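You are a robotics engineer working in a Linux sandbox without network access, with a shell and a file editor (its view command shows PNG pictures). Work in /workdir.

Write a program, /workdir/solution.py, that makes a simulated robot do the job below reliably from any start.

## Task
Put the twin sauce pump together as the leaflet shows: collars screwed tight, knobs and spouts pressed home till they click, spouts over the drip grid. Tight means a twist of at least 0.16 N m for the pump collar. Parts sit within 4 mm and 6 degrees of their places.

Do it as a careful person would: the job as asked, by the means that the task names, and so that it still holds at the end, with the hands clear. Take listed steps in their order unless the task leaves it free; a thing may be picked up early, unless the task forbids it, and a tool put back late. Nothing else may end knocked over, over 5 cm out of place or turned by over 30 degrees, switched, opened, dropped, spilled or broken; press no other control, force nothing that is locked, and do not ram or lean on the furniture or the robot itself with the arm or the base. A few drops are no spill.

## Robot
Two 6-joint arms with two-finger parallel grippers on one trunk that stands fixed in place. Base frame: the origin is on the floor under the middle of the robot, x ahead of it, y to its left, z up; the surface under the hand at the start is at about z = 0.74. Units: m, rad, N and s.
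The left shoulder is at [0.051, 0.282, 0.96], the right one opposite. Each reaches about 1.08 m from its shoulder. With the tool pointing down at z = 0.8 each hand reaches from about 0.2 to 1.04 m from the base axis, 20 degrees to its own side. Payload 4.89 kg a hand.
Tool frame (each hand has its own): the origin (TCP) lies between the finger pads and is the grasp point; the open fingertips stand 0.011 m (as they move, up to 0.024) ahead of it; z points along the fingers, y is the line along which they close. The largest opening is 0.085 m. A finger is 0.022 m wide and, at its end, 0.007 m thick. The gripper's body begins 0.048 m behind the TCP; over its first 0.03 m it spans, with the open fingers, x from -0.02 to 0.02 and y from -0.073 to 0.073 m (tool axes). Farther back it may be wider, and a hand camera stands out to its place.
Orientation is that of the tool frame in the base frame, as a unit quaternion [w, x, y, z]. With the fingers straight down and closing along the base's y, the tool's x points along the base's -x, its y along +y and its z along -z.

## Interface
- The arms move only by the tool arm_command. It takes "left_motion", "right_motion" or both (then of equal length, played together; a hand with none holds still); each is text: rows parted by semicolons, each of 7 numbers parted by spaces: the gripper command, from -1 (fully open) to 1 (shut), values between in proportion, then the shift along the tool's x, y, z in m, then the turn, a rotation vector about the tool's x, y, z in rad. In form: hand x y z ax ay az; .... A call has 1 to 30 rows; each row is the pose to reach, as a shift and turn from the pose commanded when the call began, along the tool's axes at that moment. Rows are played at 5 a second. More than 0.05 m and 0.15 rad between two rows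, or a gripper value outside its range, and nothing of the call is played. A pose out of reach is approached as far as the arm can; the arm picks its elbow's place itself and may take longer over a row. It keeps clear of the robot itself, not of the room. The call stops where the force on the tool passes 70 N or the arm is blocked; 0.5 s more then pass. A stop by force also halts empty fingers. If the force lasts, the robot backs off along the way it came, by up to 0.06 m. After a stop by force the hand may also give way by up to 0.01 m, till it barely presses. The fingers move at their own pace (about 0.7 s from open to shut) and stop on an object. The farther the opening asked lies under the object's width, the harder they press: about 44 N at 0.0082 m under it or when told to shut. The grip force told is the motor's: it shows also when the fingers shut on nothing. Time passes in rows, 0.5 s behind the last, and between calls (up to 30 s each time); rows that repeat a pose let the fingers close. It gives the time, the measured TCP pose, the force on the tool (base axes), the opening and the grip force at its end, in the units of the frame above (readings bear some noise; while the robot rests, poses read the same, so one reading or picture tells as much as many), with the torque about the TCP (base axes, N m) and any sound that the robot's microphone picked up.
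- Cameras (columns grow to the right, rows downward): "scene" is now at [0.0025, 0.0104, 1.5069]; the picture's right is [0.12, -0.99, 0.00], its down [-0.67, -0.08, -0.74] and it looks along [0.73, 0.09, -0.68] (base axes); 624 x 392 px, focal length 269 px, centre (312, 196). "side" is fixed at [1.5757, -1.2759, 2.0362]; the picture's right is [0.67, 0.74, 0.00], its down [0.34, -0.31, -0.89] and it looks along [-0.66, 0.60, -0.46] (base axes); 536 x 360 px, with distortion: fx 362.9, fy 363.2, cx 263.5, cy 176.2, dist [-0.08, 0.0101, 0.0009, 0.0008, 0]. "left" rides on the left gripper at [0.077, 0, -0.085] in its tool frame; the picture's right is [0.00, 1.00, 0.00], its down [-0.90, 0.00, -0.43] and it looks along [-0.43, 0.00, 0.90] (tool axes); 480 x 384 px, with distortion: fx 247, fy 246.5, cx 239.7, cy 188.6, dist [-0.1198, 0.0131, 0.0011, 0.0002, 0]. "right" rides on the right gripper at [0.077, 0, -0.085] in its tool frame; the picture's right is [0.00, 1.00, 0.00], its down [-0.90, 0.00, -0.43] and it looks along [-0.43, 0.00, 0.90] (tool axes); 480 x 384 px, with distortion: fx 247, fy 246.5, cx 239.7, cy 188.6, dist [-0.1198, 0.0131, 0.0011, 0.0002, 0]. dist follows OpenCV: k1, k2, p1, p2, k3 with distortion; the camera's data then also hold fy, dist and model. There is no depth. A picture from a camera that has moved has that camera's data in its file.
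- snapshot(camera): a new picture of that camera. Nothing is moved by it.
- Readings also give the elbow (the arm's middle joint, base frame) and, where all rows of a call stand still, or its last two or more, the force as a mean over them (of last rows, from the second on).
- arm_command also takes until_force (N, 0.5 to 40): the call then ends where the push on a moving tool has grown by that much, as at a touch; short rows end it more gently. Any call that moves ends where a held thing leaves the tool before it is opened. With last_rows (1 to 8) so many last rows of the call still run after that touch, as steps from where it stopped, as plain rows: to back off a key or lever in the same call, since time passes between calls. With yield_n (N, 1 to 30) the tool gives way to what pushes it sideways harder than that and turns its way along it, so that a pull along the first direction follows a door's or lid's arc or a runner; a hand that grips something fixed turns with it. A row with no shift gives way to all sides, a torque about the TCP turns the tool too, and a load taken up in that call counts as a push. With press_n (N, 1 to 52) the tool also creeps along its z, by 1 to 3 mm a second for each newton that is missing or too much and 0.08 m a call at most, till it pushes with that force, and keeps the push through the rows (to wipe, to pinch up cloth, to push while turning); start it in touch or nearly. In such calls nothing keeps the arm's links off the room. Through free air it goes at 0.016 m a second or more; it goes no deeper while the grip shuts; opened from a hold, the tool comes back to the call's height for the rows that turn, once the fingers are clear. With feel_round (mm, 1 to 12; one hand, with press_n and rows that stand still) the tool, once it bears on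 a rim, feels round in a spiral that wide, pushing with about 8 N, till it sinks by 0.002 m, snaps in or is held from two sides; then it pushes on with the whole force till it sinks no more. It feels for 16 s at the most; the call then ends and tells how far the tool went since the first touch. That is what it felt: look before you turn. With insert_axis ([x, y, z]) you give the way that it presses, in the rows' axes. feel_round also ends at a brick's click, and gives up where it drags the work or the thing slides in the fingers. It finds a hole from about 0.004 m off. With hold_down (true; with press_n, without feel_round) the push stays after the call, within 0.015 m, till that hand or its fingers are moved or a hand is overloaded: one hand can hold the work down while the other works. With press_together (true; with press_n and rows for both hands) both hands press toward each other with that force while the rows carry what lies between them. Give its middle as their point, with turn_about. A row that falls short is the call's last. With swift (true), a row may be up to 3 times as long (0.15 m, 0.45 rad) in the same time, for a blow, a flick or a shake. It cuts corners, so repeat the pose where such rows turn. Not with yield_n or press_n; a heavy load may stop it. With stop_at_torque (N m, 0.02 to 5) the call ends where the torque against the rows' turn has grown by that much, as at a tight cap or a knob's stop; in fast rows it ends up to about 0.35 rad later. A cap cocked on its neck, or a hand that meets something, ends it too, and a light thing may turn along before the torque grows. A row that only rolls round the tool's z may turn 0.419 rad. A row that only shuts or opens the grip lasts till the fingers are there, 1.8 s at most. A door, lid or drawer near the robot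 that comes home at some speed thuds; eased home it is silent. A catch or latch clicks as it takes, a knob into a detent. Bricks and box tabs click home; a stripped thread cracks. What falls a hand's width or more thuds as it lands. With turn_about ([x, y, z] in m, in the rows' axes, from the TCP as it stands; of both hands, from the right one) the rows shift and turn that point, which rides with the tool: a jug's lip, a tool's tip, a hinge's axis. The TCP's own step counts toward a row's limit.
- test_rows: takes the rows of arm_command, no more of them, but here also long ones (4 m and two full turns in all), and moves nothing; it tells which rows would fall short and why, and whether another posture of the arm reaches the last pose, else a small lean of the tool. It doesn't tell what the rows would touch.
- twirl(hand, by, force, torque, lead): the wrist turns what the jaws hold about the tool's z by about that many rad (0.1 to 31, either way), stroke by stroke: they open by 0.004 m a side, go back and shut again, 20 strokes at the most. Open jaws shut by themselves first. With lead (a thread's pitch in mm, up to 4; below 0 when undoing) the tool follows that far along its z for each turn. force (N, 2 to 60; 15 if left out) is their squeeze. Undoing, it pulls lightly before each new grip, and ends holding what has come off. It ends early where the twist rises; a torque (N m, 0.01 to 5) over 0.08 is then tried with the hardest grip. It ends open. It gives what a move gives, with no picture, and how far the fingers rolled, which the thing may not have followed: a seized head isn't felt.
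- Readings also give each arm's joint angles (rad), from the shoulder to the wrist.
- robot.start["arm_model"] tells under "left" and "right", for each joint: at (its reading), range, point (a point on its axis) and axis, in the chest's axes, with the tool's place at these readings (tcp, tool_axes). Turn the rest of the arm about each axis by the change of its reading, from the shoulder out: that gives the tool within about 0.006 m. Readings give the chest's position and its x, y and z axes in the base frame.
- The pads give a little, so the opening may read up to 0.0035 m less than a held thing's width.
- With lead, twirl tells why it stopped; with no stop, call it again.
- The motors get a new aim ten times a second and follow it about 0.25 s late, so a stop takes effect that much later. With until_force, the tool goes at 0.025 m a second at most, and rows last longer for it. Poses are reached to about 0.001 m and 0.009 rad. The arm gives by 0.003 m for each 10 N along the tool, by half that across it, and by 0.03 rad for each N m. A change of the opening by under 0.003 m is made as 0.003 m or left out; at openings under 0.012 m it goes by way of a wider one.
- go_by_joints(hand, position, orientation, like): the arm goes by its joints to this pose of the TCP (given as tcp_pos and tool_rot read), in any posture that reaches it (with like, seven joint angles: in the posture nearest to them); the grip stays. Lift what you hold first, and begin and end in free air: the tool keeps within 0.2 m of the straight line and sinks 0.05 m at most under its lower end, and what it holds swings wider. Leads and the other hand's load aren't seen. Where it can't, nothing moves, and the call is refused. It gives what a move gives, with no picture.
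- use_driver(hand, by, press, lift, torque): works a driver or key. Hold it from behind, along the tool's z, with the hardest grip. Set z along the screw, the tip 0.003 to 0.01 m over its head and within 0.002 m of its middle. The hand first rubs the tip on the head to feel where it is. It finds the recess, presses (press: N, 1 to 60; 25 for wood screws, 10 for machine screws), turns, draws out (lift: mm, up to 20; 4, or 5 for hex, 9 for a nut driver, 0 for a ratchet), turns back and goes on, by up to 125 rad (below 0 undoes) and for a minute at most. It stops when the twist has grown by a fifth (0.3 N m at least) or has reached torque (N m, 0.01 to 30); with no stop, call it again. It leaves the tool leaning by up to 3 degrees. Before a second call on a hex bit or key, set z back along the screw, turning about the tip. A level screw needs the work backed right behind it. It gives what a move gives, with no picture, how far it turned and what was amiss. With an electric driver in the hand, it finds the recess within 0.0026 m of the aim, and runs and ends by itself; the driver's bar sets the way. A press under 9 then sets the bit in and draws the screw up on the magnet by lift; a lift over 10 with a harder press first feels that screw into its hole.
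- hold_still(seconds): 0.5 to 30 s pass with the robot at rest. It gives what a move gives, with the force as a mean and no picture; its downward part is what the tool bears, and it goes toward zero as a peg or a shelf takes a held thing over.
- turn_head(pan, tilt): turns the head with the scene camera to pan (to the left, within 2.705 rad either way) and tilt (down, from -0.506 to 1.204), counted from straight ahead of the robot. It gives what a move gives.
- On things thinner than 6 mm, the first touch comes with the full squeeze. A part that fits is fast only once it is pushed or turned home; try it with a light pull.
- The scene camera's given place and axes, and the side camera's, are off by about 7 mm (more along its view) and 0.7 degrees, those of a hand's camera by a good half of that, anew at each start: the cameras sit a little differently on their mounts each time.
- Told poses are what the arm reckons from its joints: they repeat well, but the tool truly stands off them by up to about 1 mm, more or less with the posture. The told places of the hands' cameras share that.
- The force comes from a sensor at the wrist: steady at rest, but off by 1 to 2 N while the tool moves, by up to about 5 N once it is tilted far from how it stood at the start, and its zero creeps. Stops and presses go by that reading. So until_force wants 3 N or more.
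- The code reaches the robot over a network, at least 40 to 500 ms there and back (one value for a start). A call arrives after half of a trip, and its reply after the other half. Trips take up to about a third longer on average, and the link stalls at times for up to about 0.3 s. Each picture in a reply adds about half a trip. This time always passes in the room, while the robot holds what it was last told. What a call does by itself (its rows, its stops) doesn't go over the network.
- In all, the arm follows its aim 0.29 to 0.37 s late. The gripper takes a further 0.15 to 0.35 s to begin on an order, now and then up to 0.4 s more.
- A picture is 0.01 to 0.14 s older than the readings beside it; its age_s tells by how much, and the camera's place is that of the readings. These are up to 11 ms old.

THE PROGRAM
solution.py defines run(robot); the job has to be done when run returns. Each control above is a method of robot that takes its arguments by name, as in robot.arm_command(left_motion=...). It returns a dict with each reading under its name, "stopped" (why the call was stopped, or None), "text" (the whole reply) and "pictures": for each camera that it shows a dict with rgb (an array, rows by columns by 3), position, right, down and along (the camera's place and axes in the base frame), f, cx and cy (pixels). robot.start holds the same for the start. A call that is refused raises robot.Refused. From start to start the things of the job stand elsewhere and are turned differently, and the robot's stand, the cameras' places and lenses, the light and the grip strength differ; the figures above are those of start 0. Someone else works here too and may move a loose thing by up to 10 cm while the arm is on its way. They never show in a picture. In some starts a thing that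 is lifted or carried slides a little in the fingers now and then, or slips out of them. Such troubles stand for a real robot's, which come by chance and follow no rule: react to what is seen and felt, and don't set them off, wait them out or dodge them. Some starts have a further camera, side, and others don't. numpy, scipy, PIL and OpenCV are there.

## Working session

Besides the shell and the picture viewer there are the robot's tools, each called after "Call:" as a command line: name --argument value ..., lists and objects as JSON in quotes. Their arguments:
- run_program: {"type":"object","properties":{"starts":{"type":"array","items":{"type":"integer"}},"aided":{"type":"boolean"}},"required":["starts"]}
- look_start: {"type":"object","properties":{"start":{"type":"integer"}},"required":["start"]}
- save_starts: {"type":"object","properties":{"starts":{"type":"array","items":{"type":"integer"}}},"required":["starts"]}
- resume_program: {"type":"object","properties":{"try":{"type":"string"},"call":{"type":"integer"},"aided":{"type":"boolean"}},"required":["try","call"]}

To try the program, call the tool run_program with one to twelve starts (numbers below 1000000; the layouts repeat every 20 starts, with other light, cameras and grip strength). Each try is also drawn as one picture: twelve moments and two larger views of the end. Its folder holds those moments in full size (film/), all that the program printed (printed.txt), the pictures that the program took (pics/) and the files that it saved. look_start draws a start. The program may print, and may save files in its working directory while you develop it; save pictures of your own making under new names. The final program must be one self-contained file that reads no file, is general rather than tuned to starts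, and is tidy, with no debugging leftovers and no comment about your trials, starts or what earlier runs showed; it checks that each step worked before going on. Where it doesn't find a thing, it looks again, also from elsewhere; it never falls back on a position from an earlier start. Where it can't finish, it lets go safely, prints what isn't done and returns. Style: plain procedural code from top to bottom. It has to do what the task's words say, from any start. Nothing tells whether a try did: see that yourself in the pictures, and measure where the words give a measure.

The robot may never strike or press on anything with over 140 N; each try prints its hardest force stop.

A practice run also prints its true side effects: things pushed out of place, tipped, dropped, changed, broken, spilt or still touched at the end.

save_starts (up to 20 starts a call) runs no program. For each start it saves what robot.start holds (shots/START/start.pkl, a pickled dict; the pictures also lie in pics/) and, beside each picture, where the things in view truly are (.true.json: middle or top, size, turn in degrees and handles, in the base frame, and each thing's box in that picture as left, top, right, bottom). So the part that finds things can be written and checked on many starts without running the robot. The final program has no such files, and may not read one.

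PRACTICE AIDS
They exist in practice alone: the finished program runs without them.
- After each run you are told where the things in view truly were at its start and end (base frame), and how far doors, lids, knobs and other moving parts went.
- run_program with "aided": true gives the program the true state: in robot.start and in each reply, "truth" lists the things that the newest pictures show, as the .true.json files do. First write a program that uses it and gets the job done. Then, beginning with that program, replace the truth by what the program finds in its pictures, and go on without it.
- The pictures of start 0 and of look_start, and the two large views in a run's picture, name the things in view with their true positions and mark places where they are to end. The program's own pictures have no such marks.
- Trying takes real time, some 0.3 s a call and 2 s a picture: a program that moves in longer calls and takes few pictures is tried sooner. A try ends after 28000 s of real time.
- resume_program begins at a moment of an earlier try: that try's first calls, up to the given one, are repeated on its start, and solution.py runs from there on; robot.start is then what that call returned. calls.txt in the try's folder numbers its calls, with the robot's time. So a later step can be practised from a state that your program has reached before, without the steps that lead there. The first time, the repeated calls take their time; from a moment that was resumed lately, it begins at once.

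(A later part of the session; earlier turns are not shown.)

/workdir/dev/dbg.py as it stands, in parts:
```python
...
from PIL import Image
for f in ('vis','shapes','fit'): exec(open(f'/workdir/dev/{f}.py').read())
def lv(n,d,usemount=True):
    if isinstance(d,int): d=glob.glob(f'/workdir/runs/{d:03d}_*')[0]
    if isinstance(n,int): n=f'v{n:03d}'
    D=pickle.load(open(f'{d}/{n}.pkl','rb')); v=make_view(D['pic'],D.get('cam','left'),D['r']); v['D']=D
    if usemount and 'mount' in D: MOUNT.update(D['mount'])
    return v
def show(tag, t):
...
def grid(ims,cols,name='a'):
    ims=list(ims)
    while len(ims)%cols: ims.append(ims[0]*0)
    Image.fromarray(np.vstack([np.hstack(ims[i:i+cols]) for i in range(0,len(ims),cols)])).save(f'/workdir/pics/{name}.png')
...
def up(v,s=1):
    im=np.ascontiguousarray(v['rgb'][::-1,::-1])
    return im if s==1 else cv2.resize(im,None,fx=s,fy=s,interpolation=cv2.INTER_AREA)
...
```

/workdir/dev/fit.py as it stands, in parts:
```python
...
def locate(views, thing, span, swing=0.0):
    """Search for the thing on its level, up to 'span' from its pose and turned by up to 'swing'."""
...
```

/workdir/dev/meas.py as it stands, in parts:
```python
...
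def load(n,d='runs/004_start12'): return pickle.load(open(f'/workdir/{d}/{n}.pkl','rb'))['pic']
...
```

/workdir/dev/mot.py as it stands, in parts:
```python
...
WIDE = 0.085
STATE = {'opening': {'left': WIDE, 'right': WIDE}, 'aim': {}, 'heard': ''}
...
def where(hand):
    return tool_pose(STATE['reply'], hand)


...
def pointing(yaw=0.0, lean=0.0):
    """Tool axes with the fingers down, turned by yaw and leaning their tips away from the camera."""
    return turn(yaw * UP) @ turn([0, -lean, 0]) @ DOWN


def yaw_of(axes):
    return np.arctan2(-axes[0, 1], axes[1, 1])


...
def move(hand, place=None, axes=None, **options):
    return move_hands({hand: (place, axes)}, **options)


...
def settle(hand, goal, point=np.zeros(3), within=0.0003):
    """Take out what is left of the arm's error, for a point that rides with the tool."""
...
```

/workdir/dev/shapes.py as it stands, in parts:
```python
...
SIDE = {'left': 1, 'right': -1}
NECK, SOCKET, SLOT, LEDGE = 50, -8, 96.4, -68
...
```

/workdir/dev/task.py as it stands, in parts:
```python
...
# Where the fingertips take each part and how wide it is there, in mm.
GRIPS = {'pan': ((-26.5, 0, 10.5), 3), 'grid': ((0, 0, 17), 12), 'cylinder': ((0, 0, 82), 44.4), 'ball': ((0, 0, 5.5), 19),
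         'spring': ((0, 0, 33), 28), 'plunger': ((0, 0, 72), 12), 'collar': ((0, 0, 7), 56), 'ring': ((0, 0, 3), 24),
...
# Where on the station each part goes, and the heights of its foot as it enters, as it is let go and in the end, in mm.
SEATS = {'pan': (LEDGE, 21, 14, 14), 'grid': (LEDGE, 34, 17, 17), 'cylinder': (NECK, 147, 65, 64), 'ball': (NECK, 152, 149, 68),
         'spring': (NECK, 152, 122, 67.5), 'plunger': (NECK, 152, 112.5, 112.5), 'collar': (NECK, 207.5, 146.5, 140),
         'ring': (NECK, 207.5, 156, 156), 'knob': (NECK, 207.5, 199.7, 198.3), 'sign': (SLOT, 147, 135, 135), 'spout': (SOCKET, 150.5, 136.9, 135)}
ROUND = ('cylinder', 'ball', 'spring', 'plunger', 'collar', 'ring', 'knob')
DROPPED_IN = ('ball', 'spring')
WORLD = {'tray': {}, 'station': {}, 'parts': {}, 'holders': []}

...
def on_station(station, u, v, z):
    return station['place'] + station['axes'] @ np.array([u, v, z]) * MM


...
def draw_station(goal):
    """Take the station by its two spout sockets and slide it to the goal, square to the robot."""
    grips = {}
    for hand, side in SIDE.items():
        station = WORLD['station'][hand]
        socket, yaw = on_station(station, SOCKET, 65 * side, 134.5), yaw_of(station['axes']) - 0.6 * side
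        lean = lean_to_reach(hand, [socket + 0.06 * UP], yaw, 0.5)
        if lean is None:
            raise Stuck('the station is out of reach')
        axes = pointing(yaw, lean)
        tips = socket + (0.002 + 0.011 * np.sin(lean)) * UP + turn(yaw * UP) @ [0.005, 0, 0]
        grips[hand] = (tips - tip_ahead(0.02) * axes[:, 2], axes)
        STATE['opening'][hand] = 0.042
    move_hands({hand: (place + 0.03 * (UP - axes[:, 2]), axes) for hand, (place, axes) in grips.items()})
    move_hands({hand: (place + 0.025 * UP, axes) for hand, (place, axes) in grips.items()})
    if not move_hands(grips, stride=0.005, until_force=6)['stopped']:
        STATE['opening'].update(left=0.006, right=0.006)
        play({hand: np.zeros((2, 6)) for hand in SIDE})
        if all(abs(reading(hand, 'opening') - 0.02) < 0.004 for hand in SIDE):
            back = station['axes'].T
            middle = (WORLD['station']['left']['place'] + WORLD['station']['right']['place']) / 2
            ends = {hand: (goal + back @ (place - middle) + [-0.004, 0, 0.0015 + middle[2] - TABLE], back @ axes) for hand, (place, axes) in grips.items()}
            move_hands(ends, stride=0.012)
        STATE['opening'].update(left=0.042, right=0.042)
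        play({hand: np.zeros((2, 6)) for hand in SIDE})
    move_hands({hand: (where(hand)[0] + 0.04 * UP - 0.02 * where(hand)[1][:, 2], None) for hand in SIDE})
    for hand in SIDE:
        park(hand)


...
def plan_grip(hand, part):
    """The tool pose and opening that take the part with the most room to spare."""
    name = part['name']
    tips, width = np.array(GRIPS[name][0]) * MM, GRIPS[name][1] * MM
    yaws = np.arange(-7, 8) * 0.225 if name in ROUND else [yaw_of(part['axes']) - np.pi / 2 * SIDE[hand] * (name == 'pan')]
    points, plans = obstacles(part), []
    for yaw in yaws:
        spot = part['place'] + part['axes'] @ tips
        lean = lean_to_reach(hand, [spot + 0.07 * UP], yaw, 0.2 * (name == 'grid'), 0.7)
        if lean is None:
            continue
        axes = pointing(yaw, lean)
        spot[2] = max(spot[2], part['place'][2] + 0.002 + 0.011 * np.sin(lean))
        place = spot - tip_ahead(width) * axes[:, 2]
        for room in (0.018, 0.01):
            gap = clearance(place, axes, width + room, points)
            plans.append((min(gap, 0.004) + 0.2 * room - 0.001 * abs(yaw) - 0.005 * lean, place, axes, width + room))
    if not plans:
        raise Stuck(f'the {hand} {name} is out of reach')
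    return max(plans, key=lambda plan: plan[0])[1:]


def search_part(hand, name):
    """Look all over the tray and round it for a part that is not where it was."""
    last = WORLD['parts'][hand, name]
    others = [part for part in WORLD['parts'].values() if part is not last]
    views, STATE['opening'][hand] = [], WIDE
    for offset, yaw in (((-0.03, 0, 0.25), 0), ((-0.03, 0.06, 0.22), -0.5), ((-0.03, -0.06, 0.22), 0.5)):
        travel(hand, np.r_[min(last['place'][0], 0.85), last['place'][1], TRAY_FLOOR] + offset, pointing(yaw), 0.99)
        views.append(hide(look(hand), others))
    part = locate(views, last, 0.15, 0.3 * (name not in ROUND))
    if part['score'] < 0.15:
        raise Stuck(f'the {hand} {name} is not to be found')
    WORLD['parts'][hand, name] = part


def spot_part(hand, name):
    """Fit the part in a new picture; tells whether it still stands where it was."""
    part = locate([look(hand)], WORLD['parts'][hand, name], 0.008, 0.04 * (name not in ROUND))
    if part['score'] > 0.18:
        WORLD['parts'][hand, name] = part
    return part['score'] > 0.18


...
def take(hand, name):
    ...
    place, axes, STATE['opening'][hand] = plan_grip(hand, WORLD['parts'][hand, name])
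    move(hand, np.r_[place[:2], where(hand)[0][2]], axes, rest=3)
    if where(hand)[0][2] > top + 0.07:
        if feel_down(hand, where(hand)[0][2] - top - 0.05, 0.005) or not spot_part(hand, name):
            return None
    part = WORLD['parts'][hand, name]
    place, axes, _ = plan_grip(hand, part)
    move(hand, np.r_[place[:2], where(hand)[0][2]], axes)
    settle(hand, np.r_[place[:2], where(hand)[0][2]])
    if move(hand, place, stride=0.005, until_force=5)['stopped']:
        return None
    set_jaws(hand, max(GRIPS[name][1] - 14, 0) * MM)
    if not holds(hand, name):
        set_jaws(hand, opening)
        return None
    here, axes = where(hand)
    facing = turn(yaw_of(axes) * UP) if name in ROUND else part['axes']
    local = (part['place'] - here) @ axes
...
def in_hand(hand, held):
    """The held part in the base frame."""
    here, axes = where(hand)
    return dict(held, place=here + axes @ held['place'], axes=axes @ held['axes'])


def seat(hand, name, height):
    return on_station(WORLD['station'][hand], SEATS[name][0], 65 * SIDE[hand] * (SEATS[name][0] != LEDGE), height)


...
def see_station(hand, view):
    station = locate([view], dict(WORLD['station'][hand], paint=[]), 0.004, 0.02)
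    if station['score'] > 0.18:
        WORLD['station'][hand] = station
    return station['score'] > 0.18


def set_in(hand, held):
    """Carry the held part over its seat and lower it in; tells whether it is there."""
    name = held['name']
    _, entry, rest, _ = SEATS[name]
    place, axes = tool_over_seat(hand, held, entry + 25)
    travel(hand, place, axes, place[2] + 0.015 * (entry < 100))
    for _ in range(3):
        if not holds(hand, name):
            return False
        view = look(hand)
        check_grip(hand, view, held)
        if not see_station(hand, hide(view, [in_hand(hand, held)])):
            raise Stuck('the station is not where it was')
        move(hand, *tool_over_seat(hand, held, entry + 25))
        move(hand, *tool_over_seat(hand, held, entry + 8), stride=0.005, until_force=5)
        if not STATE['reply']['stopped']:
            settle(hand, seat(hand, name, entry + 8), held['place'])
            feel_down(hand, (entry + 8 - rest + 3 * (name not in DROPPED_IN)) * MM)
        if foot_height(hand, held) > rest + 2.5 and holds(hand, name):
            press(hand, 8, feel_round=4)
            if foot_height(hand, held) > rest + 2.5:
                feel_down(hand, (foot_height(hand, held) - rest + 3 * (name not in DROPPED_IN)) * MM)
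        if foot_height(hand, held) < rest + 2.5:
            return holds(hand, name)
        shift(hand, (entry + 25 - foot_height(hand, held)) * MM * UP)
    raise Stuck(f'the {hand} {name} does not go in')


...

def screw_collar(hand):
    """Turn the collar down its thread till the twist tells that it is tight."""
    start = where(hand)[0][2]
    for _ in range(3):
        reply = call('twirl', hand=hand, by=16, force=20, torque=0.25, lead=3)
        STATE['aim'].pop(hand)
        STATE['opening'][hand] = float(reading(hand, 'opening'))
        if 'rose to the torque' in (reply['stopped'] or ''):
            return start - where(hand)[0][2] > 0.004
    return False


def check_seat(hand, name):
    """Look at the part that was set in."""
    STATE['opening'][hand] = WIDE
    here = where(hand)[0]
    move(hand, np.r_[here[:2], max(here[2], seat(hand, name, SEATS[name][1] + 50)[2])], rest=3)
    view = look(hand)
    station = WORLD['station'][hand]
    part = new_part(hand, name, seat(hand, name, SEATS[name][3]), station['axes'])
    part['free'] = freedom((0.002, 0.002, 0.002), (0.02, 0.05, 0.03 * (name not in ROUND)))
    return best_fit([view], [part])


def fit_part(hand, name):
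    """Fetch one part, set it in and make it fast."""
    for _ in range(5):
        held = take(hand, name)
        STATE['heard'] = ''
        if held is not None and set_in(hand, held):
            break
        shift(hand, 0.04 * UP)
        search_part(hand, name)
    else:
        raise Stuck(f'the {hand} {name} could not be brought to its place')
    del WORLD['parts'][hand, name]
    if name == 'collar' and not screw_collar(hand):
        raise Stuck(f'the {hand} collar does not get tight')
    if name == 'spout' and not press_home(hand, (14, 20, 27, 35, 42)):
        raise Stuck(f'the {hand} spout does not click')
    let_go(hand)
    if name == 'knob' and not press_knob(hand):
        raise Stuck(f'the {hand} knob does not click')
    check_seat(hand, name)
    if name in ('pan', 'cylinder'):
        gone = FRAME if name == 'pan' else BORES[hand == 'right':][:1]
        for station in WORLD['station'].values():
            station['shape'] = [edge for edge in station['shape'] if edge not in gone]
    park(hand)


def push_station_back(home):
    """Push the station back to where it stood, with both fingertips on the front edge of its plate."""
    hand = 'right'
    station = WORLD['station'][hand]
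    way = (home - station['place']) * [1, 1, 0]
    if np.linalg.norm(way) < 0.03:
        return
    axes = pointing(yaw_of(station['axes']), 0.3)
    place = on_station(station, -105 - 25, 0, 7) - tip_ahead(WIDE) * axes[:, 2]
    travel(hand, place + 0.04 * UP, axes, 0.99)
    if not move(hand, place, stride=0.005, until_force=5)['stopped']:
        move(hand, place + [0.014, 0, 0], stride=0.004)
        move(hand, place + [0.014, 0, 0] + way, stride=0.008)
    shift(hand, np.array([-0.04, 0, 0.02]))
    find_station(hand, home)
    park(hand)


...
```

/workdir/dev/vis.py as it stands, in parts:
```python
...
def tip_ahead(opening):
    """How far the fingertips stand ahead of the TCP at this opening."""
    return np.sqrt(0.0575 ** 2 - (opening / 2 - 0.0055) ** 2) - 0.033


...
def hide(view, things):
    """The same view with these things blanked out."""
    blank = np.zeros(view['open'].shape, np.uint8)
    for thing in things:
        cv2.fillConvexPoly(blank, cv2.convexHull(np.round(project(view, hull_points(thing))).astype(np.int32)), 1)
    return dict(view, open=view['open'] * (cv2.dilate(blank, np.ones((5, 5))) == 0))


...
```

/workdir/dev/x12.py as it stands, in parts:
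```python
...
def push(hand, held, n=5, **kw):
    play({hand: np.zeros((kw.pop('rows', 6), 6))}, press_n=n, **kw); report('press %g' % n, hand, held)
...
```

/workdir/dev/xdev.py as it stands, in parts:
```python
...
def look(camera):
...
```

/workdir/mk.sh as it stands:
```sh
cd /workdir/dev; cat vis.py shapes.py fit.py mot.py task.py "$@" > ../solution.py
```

```bash
cd /workdir; cut -c1-230 runs/016_start0/log.txt | grep -v "look v"
```

```text
mount left True [ 1.7  0.8 14.1 -3.  -1.3  0.3]
    locate tray 0.03 [795.6 358.4 744. ] [0. 0. 0.] s 0.29 m 0.37 n 456 | true [0.957, 0.061, 0.815] yaw -90.0 tilt 0 z [0.74, 0.891]
    locate pan 0.15 [684.2 356.8 744. ] [0.  0.  0.2] s 0.22 m 0.22 n 381 | true [0.685, 0.355, 0.754] yaw -90.0 tilt 0 z [0.744, 0.764]
    locate cylinder 0.15 [910.7 443.2 744.2] [0. 0. 0.] s 0.57 m 0.59 n 612 | true [0.91, 0.44, 0.788] yaw -90.0 tilt 0 z [0.744, 0.832]
    locate collar 0.15 [830.5 357.9 743.9] [0. 0. 0.] s 0.40 m 0.41 n 425 | true [0.83, 0.355, 0.752] yaw -90.0 tilt 0 z [0.744, 0.76]
    locate knob 0.15 [807.7 272.5 744. ] [0. 0. 0.] s 0.43 m 0.43 n 629 
    locate ring 0.15 [750.3 442.7 743.9] [0. 0. 0.] s 0.47 m 0.47 n 244 | true [0.75, 0.44, 0.751] yaw -90.0 tilt 0 z [0.744, 0.758]
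    locate sign 0.15 [750.7 273.1 743.9] [0.  0.  0.1] s 0.49 m 0.49 n 293 | true [0.75, 0.27, 0.765] yaw -90.0 tilt 0 z [0.744, 0.786]
    locate plunger 0.15 [910.8 358.  744. ] [0. 0. 0.] s 0.41 m 0.41 n 649 | true [0.91, 0.355, 0.791] yaw -90.0 tilt 0 z [0.744, 0.839]
    locate spout 0.15 [920.2 275.1 744. ] [0. 0. 2.] s 0.28 m 0.28 n 464 
    locate spring 0.15 [830.5 443.8 744. ] [0. 0. 0.] s 0.33 m 0.37 n 286 | true [0.83, 0.44, 0.766] yaw -90.0 tilt 0 z [0.744, 0.789]
    locate ball 0.15 [750.7 359.7 744. ] [0. 0. 0.] s 0.24 m 0.26 n 200 | true [0.75, 0.355, 0.753] yaw -90.0 tilt 0 z [0.744, 0.763]
mount right True [ 1.9 -2.1 -2.4 -5.3 -8.  -9.7]
    locate tray 0.03 [ 796.7 -254.   744. ] [0.  0.  0.4] s 0.37 m 0.40 n 476 | true [0.957, 0.061, 0.815] yaw -90.0 tilt 0 z [0.74, 0.891]
    locate grid 0.15 [ 684.4 -254.9  744.2] [0. 0. 0.] s 0.66 m 0.66 n 491 | true [0.685, -0.255, 0.76] yaw -90.0 tilt 0 z [0.744, 0.776]
    locate cylinder 0.15 [ 910.1 -169.5  744.2] [0.  0.  0.4] s 0.66 m 0.66 n 644 | true [0.91, -0.17, 0.788] yaw -90.0 tilt 0 z [0.744, 0.832]
    locate collar 0.15 [ 829.7 -254.6  743.8] [0.  0.  0.4] s 0.54 m 0.56 n 435 | true [0.83, 0.355, 0.752] yaw -90.0 tilt 0 z [0.744, 0.76]
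    locate knob 0.15 [ 806.8 -339.8  744.1] [0.  0.  0.4] s 0.56 m 0.56 n 631 
    locate ring 0.15 [ 749.6 -169.6  743.9] [0.  0.  0.4] s 0.59 m 0.59 n 271 | true [0.75, -0.17, 0.751] yaw -90.0 tilt 0 z [0.744, 0.758]
    locate sign 0.15 [ 749.8 -338.9  743.7] [ 0.  0. -0.] s 0.63 m 0.63 n 302 | true [0.75, -0.34, 0.765] yaw -90.0 tilt 0 z [0.744, 0.786]
    locate plunger 0.15 [ 910.  -254.6  744. ] [0.  0.  0.4] s 0.55 m 0.55 n 652 | true [0.91, -0.255, 0.791] yaw -90.0 tilt 0 z [0.744, 0.839]
    locate spout 0.15 [ 919.3 -339.3  743.8] [0.  0.  0.2] s 0.37 m 0.37 n 458 
    locate spring 0.15 [ 830.3 -168.5  744. ] [0.  0.  0.4] s 0.30 m 0.38 n 315 | true [0.83, -0.17, 0.766] yaw -90.0 tilt 0 z [0.744, 0.789]
    locate ball 0.15 [ 750.9 -253.7  744. ] [0.  0.  0.4] s 0.30 m 0.32 n 200 | true [0.75, -0.255, 0.753] yaw -90.0 tilt 0 z [0.744, 0.763]
goal [734.1  52.2 740. ]
    locate station 0.15 [957.5  63.7 740.2] [ 0.   0.  -0.3] s 0.42 m 0.42 n 707 | true [0.957, 0.061, 0.815] yaw -90.0 tilt 0 z [0.74, 0.891]
    locate station 0.008 [958.   63.3 739.7] [ 0.   0.  -0.4] s 0.46 m 0.46 n 704 | true [0.957, 0.061, 0.815] yaw -90.0 tilt 0 z [0.74, 0.891]
    locate station 0.15 [956.7  61.4 740.1] [ 0.   0.  -0.3] s 0.53 m 0.53 n 690 | true [0.957, 0.061, 0.815] yaw -90.0 tilt 0 z [0.74, 0.891]
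    locate station 0.008 [956.3  60.8 739.9] [ 0.   0.  -0.5] s 0.60 m 0.60 n 671 | true [0.957, 0.061, 0.815] yaw -90.0 tilt 0 z [0.74, 0.891]
     41 left {'until_force': 6} [944.8 132.3 901.4] F [-0.5, 0.3, 0.2] o 0.0425 g 0.0  
     41 right {'until_force': 6} [942.1  -8.7 901.6] F [0.3, -0.2, 0.2] o 0.042 g 0.1  
    locate station 0.15 [738.4  55.1 740.3] [ 0.   0.  -1.5] s 0.40 m 0.40 n 710 | true [0.738, 0.052, 0.815] yaw -92.0 tilt 0 z [0.74, 0.891]
    locate station 0.008 [739.2  54.7 739.4] [ 0.   0.  -1.7] s 0.43 m 0.43 n 697 | true [0.738, 0.052, 0.815] yaw -92.0 tilt 0 z [0.74, 0.891]
    locate station 0.15 [737.7  52.7 740.5] [ 0.   0.  -1.6] s 0.51 m 0.51 n 691 | true [0.738, 0.052, 0.815] yaw -92.0 tilt 0 z [0.74, 0.891]
    locate station 0.008 [737.2  52.5 740.3] [ 0.   0.  -1.7] s 0.59 m 0.59 n 674 | true [0.738, 0.052, 0.815] yaw -92.0 tilt 0 z [0.74, 0.891]
STEP left pan call 61 t 129.0
    locate pan 0.008 [685.3 360.2 744. ] [ 0.  0. -0.] s 0.36 m 0.37 n 104 | true [0.685, 0.355, 0.754] yaw -90.0 tilt 0 z [0.744, 0.764]
     66 left {'until_force': 5} [659.6 360.  813.6] F [0.0, 0.3, -0.1] o 0.0209 g 0.1  
    locate pan 0.008 [695.2 355.1 744. ] [ 0.   0.  -0.1] s 0.34 m 0.34 n 64 | true [0.695, 0.384, 0.754] yaw -90.0 tilt 0 z [0.744, 0.764]
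     74 left {'until_force': 5} [668.5 355.2 778.5] F [-0.1, -0.5, -0.5] o 0.0209 g 0.1  
  take (array([-0.1, 26.5, 34.4]), array(0.0029), array(39.2), array([ -0. ,   0. , -90.1]))
  grip [ 6.2 -0.2  3.4] [-0.   0.4 -0.2] s 0.58 n 28 reck [671.6  56.5 785.9] | true [0.672, 0.085, 0.796] yaw -92.0 tilt 0 z [0.785, 0.806]
    locate station 0.004 [739.4  53.8 740.2] [ 0.   0.  -1.4] s 0.56 m 0.56 n 37 | true [0.738, 0.052, 0.815] yaw -92.0 tilt 0 z [0.74, 0.891]
     81 left {'until_force': 5} [644.5  56.3 803.5] F [0.2, 0.2, -0.7] o 0.0029 g 38.8  
     87 left {'until_force': 5} [645.4  56.1 795.4] F [-0.1, 0.1, -0.4] o 0.0029 g 38.8 stopped in row 5 (left hand): the force on the tool changed by as much as was asked; the commanded pose now li 
      foot [-67.7  -0.2  20.6]
     88 left {'press_n': 8, 'feel_round': 4} [642.1  54.1 791.2] F [0.7, -0.1, -0.7] o 0.0029 g 39.3 stopped in row 6 (left hand): it sank and bears again, or is held from two sides; the commanded pose is now th ['the left tool we
      foot [-70.3  -0.8  16.9]
     89 left {'until_force': 5} [642.3  54.1 791.2] F [1.5, 0.7, -0.2] o 0.0029 g 39.1 stopped in row 2 (left hand): the force on the tool changed by as much as was asked; the commanded pose now li 
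      foot [-70.1  -0.8  16.9]
  grip [0.1 0.1 3.9] [-0.   0.1 -0.1] s 0.58 n 28 reck [668.9  54.7 785.6] | true [0.67, 0.083, 0.797] yaw -92.0 tilt 2 z [0.783, 0.811]
    locate station 0.004 [738.9  54.  740.3] [ 0.   0.  -1.5] s 0.58 m 0.58 n 34 | true [0.738, 0.052, 0.815] yaw -92.0 tilt 0 z [0.74, 0.891]
     93 left {'until_force': 5} [644.5  56.4 802.8] F [0.3, 0.3, -1.0] o 0.0029 g 38.8  
     95 left {'until_force': 5} [644.7  56.7 795.1] F [0.1, 0.1, 0.7] o 0.0029 g 38.3 stopped in row 5 (left hand): the force on the tool changed by as much as was asked; the commanded pose now li 
      foot [-67.8   0.2  20.3]
     96 left {'press_n': 8, 'feel_round': 4} [645.   60.  790.9] F [-1.1, 0.5, -0.5] o 0.0029 g 38.7 stopped in row 6 (left hand): it sank and bears again, or is held from two sides; the commanded pose is now th ['the left tool we
      foot [-67.8   4.4  15.9]
  seat [-1.  -1.2  1.9] [ 1.7  0.3 -0.4] s 0.33 n 104 | true [0.673, 0.088, 0.768] yaw -92.0 tilt 2 z [0.754, 0.782]
STEP right grid call 102 t 200.1
    locate grid 0.008 [ 684.5 -255.3  744.3] [0.  0.  0.2] s 0.59 m 0.59 n 120 | true [0.685, -0.255, 0.76] yaw -90.0 tilt 0 z [0.744, 0.776]
     107 right {'until_force': 5} [ 679.9 -255.3  826.4] F [0.1, 0.0, 0.0] o 0.0295 g 0.1  
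    locate grid 0.008 [ 684.7 -255.4  744.4] [0.  0.  0.1] s 0.54 m 0.54 n 120 | true [0.685, -0.255, 0.76] yaw -90.0 tilt 0 z [0.744, 0.776]
     110 right {'until_force': 5} [ 679.5 -256.3  785.4] F [0.4, 0.2, -0.1] o 0.0295 g 0.1  
  take (array([ 3. ,  0.1, 41.2]), array(0.012), array(43.8), array([  0. , -11.5,   0.1]))
  grip [ 0.7  0.4 -1.6] [-0.2  0.1 -0. ] s 0.76 n 63 reck [670.2  54.6 799.3] | true [0.67, 0.055, 0.815] yaw -92.0 tilt 0 z [0.799, 0.831]
    locate station 0.004 [739.4  52.9 739.7] [ 0.   0.  -1.5] s 0.47 m 0.47 n 75 | true [0.739, 0.052, 0.815] yaw -92.0 tilt 0 z [0.74, 0.891]
     118 right {'until_force': 5} [666.1  54.9 823.2] F [0.0, -0.1, -1.2] o 0.012 g 43.7  
     119 right {'until_force': 5} [665.9  54.8 813.7] F [0.4, 0.3, -0.9] o 0.012 g 43.8 stopped in row 5 (right hand): the force on the tool changed by as much as was asked; the commanded pose now l 
      foot [-68.2  -0.1  33. ]
     120 right {'press_n': 8, 'insert_axis': [0.19899003029909104, 0.004179874603761885, 0.9799926002219932], 'feel_round': 4} [663.3  51.8 810.2] F [4.7, 0.3, 8.2] o 0.0125 g 43.9  ['the right tool went since the first touch: [-0
      foot [-70.5  -3.6  29.5]
     121 right {'until_force': 5} [663.4  51.9 810.4] F [4.0, 0.6, 0.7] o 0.0125 g 44.0 stopped in row 3 (right hand): the force on the tool changed by as much as was asked; the commanded pose now l 
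      foot [-70.2  -3.7  29.7]
  grip [ 0.5 -0.5 -2.2] [0.3 0.1 0. ] s 0.75 n 62 reck [666.6  51.1 798.6] | true [0.667, 0.051, 0.815] yaw -90.0 tilt 1 z [0.797, 0.833]
    locate station 0.004 [736.5  52.6 739.8] [ 0.   0.  -1.8] s 0.55 m 0.55 n 73 | true [0.739, 0.052, 0.815] yaw -92.0 tilt 0 z [0.74, 0.891]
     125 right {'until_force': 5} [663.4  55.  823.1] F [0.1, -0.1, -0.7] o 0.012 g 43.7  
     126 right {'until_force': 5} [663.5  55.1 821.5] F [0.5, -0.5, 1.7] o 0.012 g 43.9 stopped in row 3 (right hand): the force on the tool changed by as much as was asked; the commanded pose now l 
      foot [-67.8   0.4  40.7]
     127 right {'press_n': 8, 'insert_axis': [0.19899003029909101, 0.004179874603761888, 0.9799926002219934], 'feel_round': 4} [663.6  53.8 813.7] F [0.2, -0.2, 0.9] o 0.012 g 43.1 stopped in row 6 (right hand): it sank and bears 
      foot [-66.2  -4.4  33.3]
     128 right {'until_force': 5} [663.4  53.8 813.7] F [0.6, -0.1, 0.2] o 0.012 g 44.0 stopped in row 2 (right hand): the force on the tool changed by as much as was asked; the commanded pose now l 
      foot [-66.4  -4.4  33.3]
  grip [ 0.4  0.2 -2.5] [-0.1 -0.3 -0.1] s 0.71 n 62 reck [670.7  50.  798.8] | true [0.67, 0.052, 0.815] yaw -91.0 tilt 5 z [0.791, 0.84]
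    locate station 0.004 [739.2  52.6 740. ] [ 0.   0.  -1.6] s 0.53 m 0.53 n 77 | true [0.739, 0.052, 0.815] yaw -92.0 tilt 0 z [0.74, 0.891]
     132 right {'until_force': 5} [665.9  54.4 822.8] F [0.0, 0.0, -1.2] o 0.012 g 43.8  
     137 right {'until_force': 5} [666.1  54.4 812.1] F [0.5, 0.6, -1.3] o 0.012 g 43.4 stopped in row 5 (right hand): the force on the tool changed by as much as was asked; the commanded pose now l 
      foot [-67.9  -0.5  31.1]
     138 right {'press_n': 8, 'insert_axis': [0.19899003029909107, 0.004179874603761891, 0.9799926002219936], 'feel_round': 4} [667.7  52.4 805.7] F [0.4, 0.2, 1.1] o 0.012 g 43.5 stopped in row 6 (right hand): it sank and bears a
      foot [-66.4  -4.6  24.8]
     139 right {'until_force': 5} [667.7  52.5 805.8] F [0.5, 0.4, 1.3] o 0.012 g 43.9 stopped in row 3 (right hand): the force on the tool changed by as much as was asked; the commanded pose now l 
      foot [-66.3  -4.6  24.9]
END 140 272.4
```

```bash
cd /workdir/dev; python3 - <<'E'
s=open('dbg.py').read()
s=s.replace("D=pickle.load(open(f'{d}/{n}.pkl','rb')); ","D=pickle.load(open(f'{d}/{n}.pkl','rb'))\n    if D['pic']['rgb'].ndim<3: D['pic']['rgb']=cv2.imdecode(D['pic']['rgb'],1)\n    ")
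s=s.replace("for f in ('vis','shapes','fit')","for f in ('vis','shapes','fit','mot','task')")
open('dbg.py','w').write(s)
E
grep "look v" ../runs/016_start0/log.txt | tail -12 | tr '\n' ' '; cat > q.py <<'E'
exec(open('dbg.py').read())
ims=[up(lv(n,16)) for n in (20,21,22,24)]
import glob
for f in sorted(glob.glob('/workdir/runs/009_start12/v*.pkl'))[:5]:
    v=lv(f[-8:-4],9); print(v['D']['tag']); ims.append(up(v))
grid(ims,3)
E
python3 q.py
```

```text
   look v018 right call 58    look v019 right call 60    look v020 left call 64    look v021 left call 67    look v022 left call 79    look v023 left call 91    look v024 left call 100    look v025 right call 105    look v026 right call 108    look v027 right call 116    look v028 right call 123    look v029 right call 130 pan
hover pan
after pan
grid
hover grid
```

View /workdir/pics/a.png

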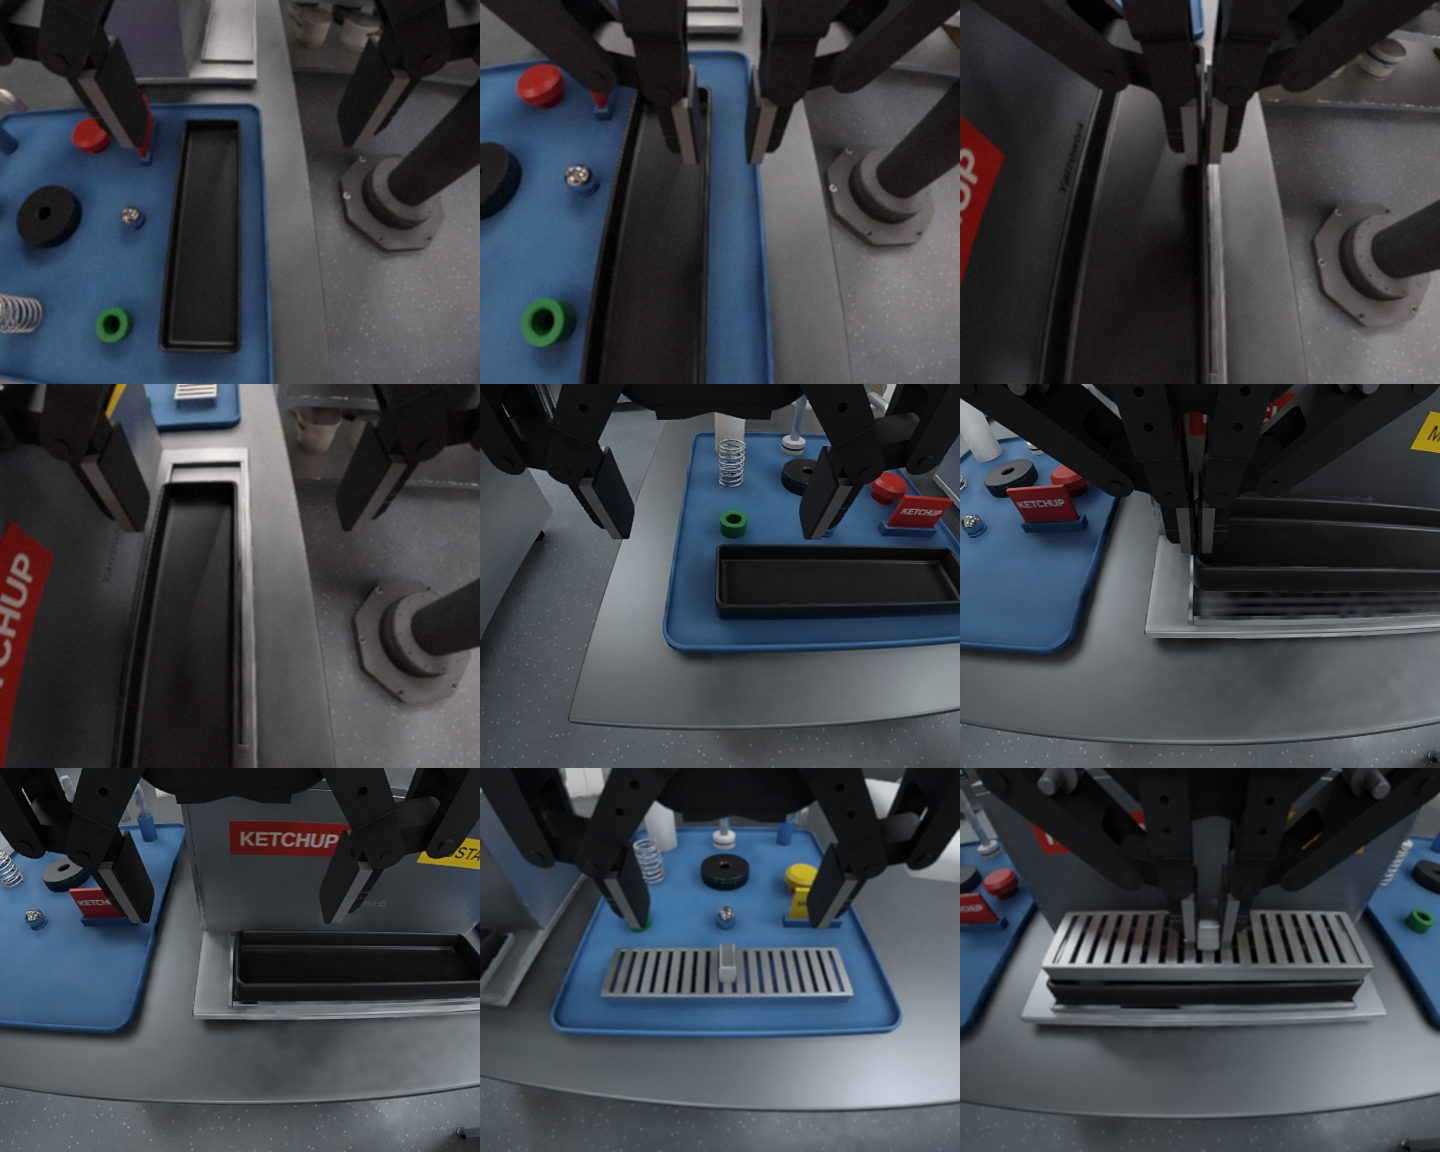

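```bash
cd /workdir/dev; python3 - <<'E'
s=open('task.py').read()
def rep(a,b):
    global s
    assert s.count(a)==1,(a,s.count(a))
    s=s.replace(a,b)
rep("'pan': ((-26.5, 0, 10.5), 3)","'pan': ((0, 98.5, 10.5), 3)")
rep("SEATS = {'pan': (LEDGE, 21, 14, 14), 'grid': (LEDGE, 34, 17, 17)","SEATS = {'pan': (LEDGE - 3, 21, 21, 14), 'grid': (LEDGE + 0.3, 34, 17, 17)")
rep("DROPPED_IN = ('ball', 'spring')","DROPPED_IN = ('ball', 'spring')\nON_LEDGE = ('pan', 'grid')")
rep("[yaw_of(part['axes']) - np.pi / 2 * SIDE[hand] * (name == 'pan')]","[yaw_of(part['axes'])]")
rep("0.2 * (name == 'grid')","0.2 * (name in ON_LEDGE)")
rep("(SEATS[name][0] != LEDGE)","(name not in ON_LEDGE)")
rep("""    part = locate([look(hand)], WORLD['parts'][hand, name], 0.008, 0.04 * (name not in ROUND))
    if part['score'] > 0.18:
        WORLD['parts'][hand, name] = part
    return part['score'] > 0.18
""","""    last = WORLD['parts'][hand, name]
    part = locate([look(hand)], last, 0.008, 0.04 * (name not in ROUND))
    if part['score'] < 0.18 or np.linalg.norm(part['place'] - last['place']) > 0.006:
        return False
    WORLD['parts'][hand, name] = part
    return True
""")
rep("""    settle(hand, np.r_[place[:2], where(hand)[0][2]])
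""","")
rep("if not see_station(hand, hide(view, [in_hand(hand, held)])):","if name not in ON_LEDGE and not see_station(hand, hide(view, [in_hand(hand, held)])):")
rep("""    here = where(hand)[0]
    move(hand, np.r_[here[:2], max(here[2], seat(hand, name, SEATS[name][1] + 50)[2])], rest=3)
    view = look(hand)
    station = WORLD['station'][hand]
""","""    station = WORLD['station'][hand]
    if name in ON_LEDGE:
        move(hand, on_station(station, -115, 0, 125), pointing(yaw_of(station['axes']), 0.3), rest=3)
    else:
        move(hand, seat(hand, name, SEATS[name][1] + 55 + 45 * (name in ('plunger', 'spout'))), pointing(yaw_of(station['axes'])), rest=3)
    view = look(hand)
""")
rep("""def screw_collar(hand):""","""def fingertips_at(hand, u, z):
    \"\"\"The pose in which the open fingertips stand side by side before the station, ready to push.\"\"\"
    station = WORLD['station'][hand]
    axes = pointing(yaw_of(station['axes']), 0.3)
    return on_station(station, u - 10.5, 0, z) - tip_ahead(WIDE) * axes[:, 2], axes


def nudge_pan(hand):
    \"\"\"The pan rests on the front rim of its frame: push it back till it drops in.\"\"\"
    STATE['opening'][hand] = WIDE
    move(hand, *fingertips_at(hand, LEDGE - 42, 60), rest=2)
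    if not move(hand, *fingertips_at(hand, LEDGE - 37, 28), stride=0.005, until_force=5)['stopped']:
        move(hand, *fingertips_at(hand, LEDGE - 26.5, 28), stride=0.001, until_force=4)
    move(hand, *fingertips_at(hand, LEDGE - 37, 28), stride=0.005)


def screw_collar(hand):""")
rep("""    if name == 'knob' and not press_knob""","""    if name == 'pan':
        nudge_pan(hand)
    if name == 'knob' and not press_knob""")
rep("""    axes = pointing(yaw_of(station['axes']), 0.3)
    place = on_station(station, -105 - 25, 0, 7) - tip_ahead(WIDE) * axes[:, 2]
""","""    place, axes = fingertips_at(hand, -105 - 14, 7)
""")
open('task.py','w').write(s)
E
cd ..; sh mk.sh xdev.py
```

```text
(no output)
```

Call:
run_program --starts '[0]' --aided true

```text
start 0: the program ran to its end; ended at 716 s after 365 calls; force stops 0; side effects: none; picture: runs/017_start0/film.png
truly, at the start (base frame, m): sauce pump station middle [0.957, 0.061, 0.815], turned -90.0 degrees; pump cylinder middle [0.91, 0.44, 0.788], turned -90.0 degrees; valve ball middle [0.75, 0.355, 0.753], turned -90.0 degrees; pump spring middle [0.83, 0.44, 0.766], turned -90.0 degrees; pump plunger middle [0.91, 0.355, 0.791], turned -90.0 degrees; portion ring middle [0.75, 0.44, 0.751], turned -90.0 degrees; ketchup sign middle [0.75, 0.27, 0.765], turned -90.0 degrees; pump cylinder middle [0.91, -0.17, 0.788], turned -90.0 degrees; valve ball middle [0.75, -0.255, 0.753], turned -90.0 degrees; pump spring middle [0.83, -0.17, 0.766], turned -90.0 degrees; pump plunger middle [0.91, -0.255, 0.791], turned -90.0 degrees; portion ring middle [0.75, -0.17, 0.751], turned -90.0 degrees; mustard sign middle [0.75, -0.34, 0.765], turned -90.0 degrees; drip pan middle [0.685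, 0.355, 0.754], turned -90.0 degrees; drip grid middle [0.685, -0.255, 0.76], turned -90.0 degrees; pump collar middle [0.83, 0.355, 0.752], turned -90.0 degrees
truly, at the end (base frame, m): sauce pump station middle [0.74, 0.052, 0.815], turned -93.0 degrees; pump cylinder middle [0.793, 0.114, 0.848], turned -96.0 degrees; pump spring middle [0.792, 0.114, 0.83], turned -96.0 degrees; pump plunger middle [0.793, 0.115, 0.9], turned -96.0 degrees; portion ring middle [0.75, 0.441, 0.751], turned -90.0 degrees; ketchup sign middle [0.75, 0.271, 0.765], turned -90.0 degrees; pump cylinder middle [0.786, -0.014, 0.848], turned -91.0 degrees; pump spring middle [0.787, -0.015, 0.83], turned -91.0 degrees; pump plunger middle [0.787, -0.015, 0.9], turned -93.0 degrees; portion ring middle [0.75, -0.17, 0.751], turned -90.0 degrees; mustard sign middle [0.75, -0.34, 0.765], turned -90.0 degrees; drip pan middle [0.673, 0.056, 0.764], turned -93.0 degrees; drip grid middle [0.675, 0.058, 0.774], turned -93.0 degrees; pump collar middle [0.793, 0.115, 0.888], turned 109.0 degrees; red pump knob middle [0.807, 0.271, 0.756], turned -90.0 degrees; pump spout middle [0.889, 0.271, 0.785], turned -90.0 degrees
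Stopped: the right collar does not get tight. Not done: right collar, left ring, right ring, left knob, right knob, left sign, right sign, left spout, right spout
```

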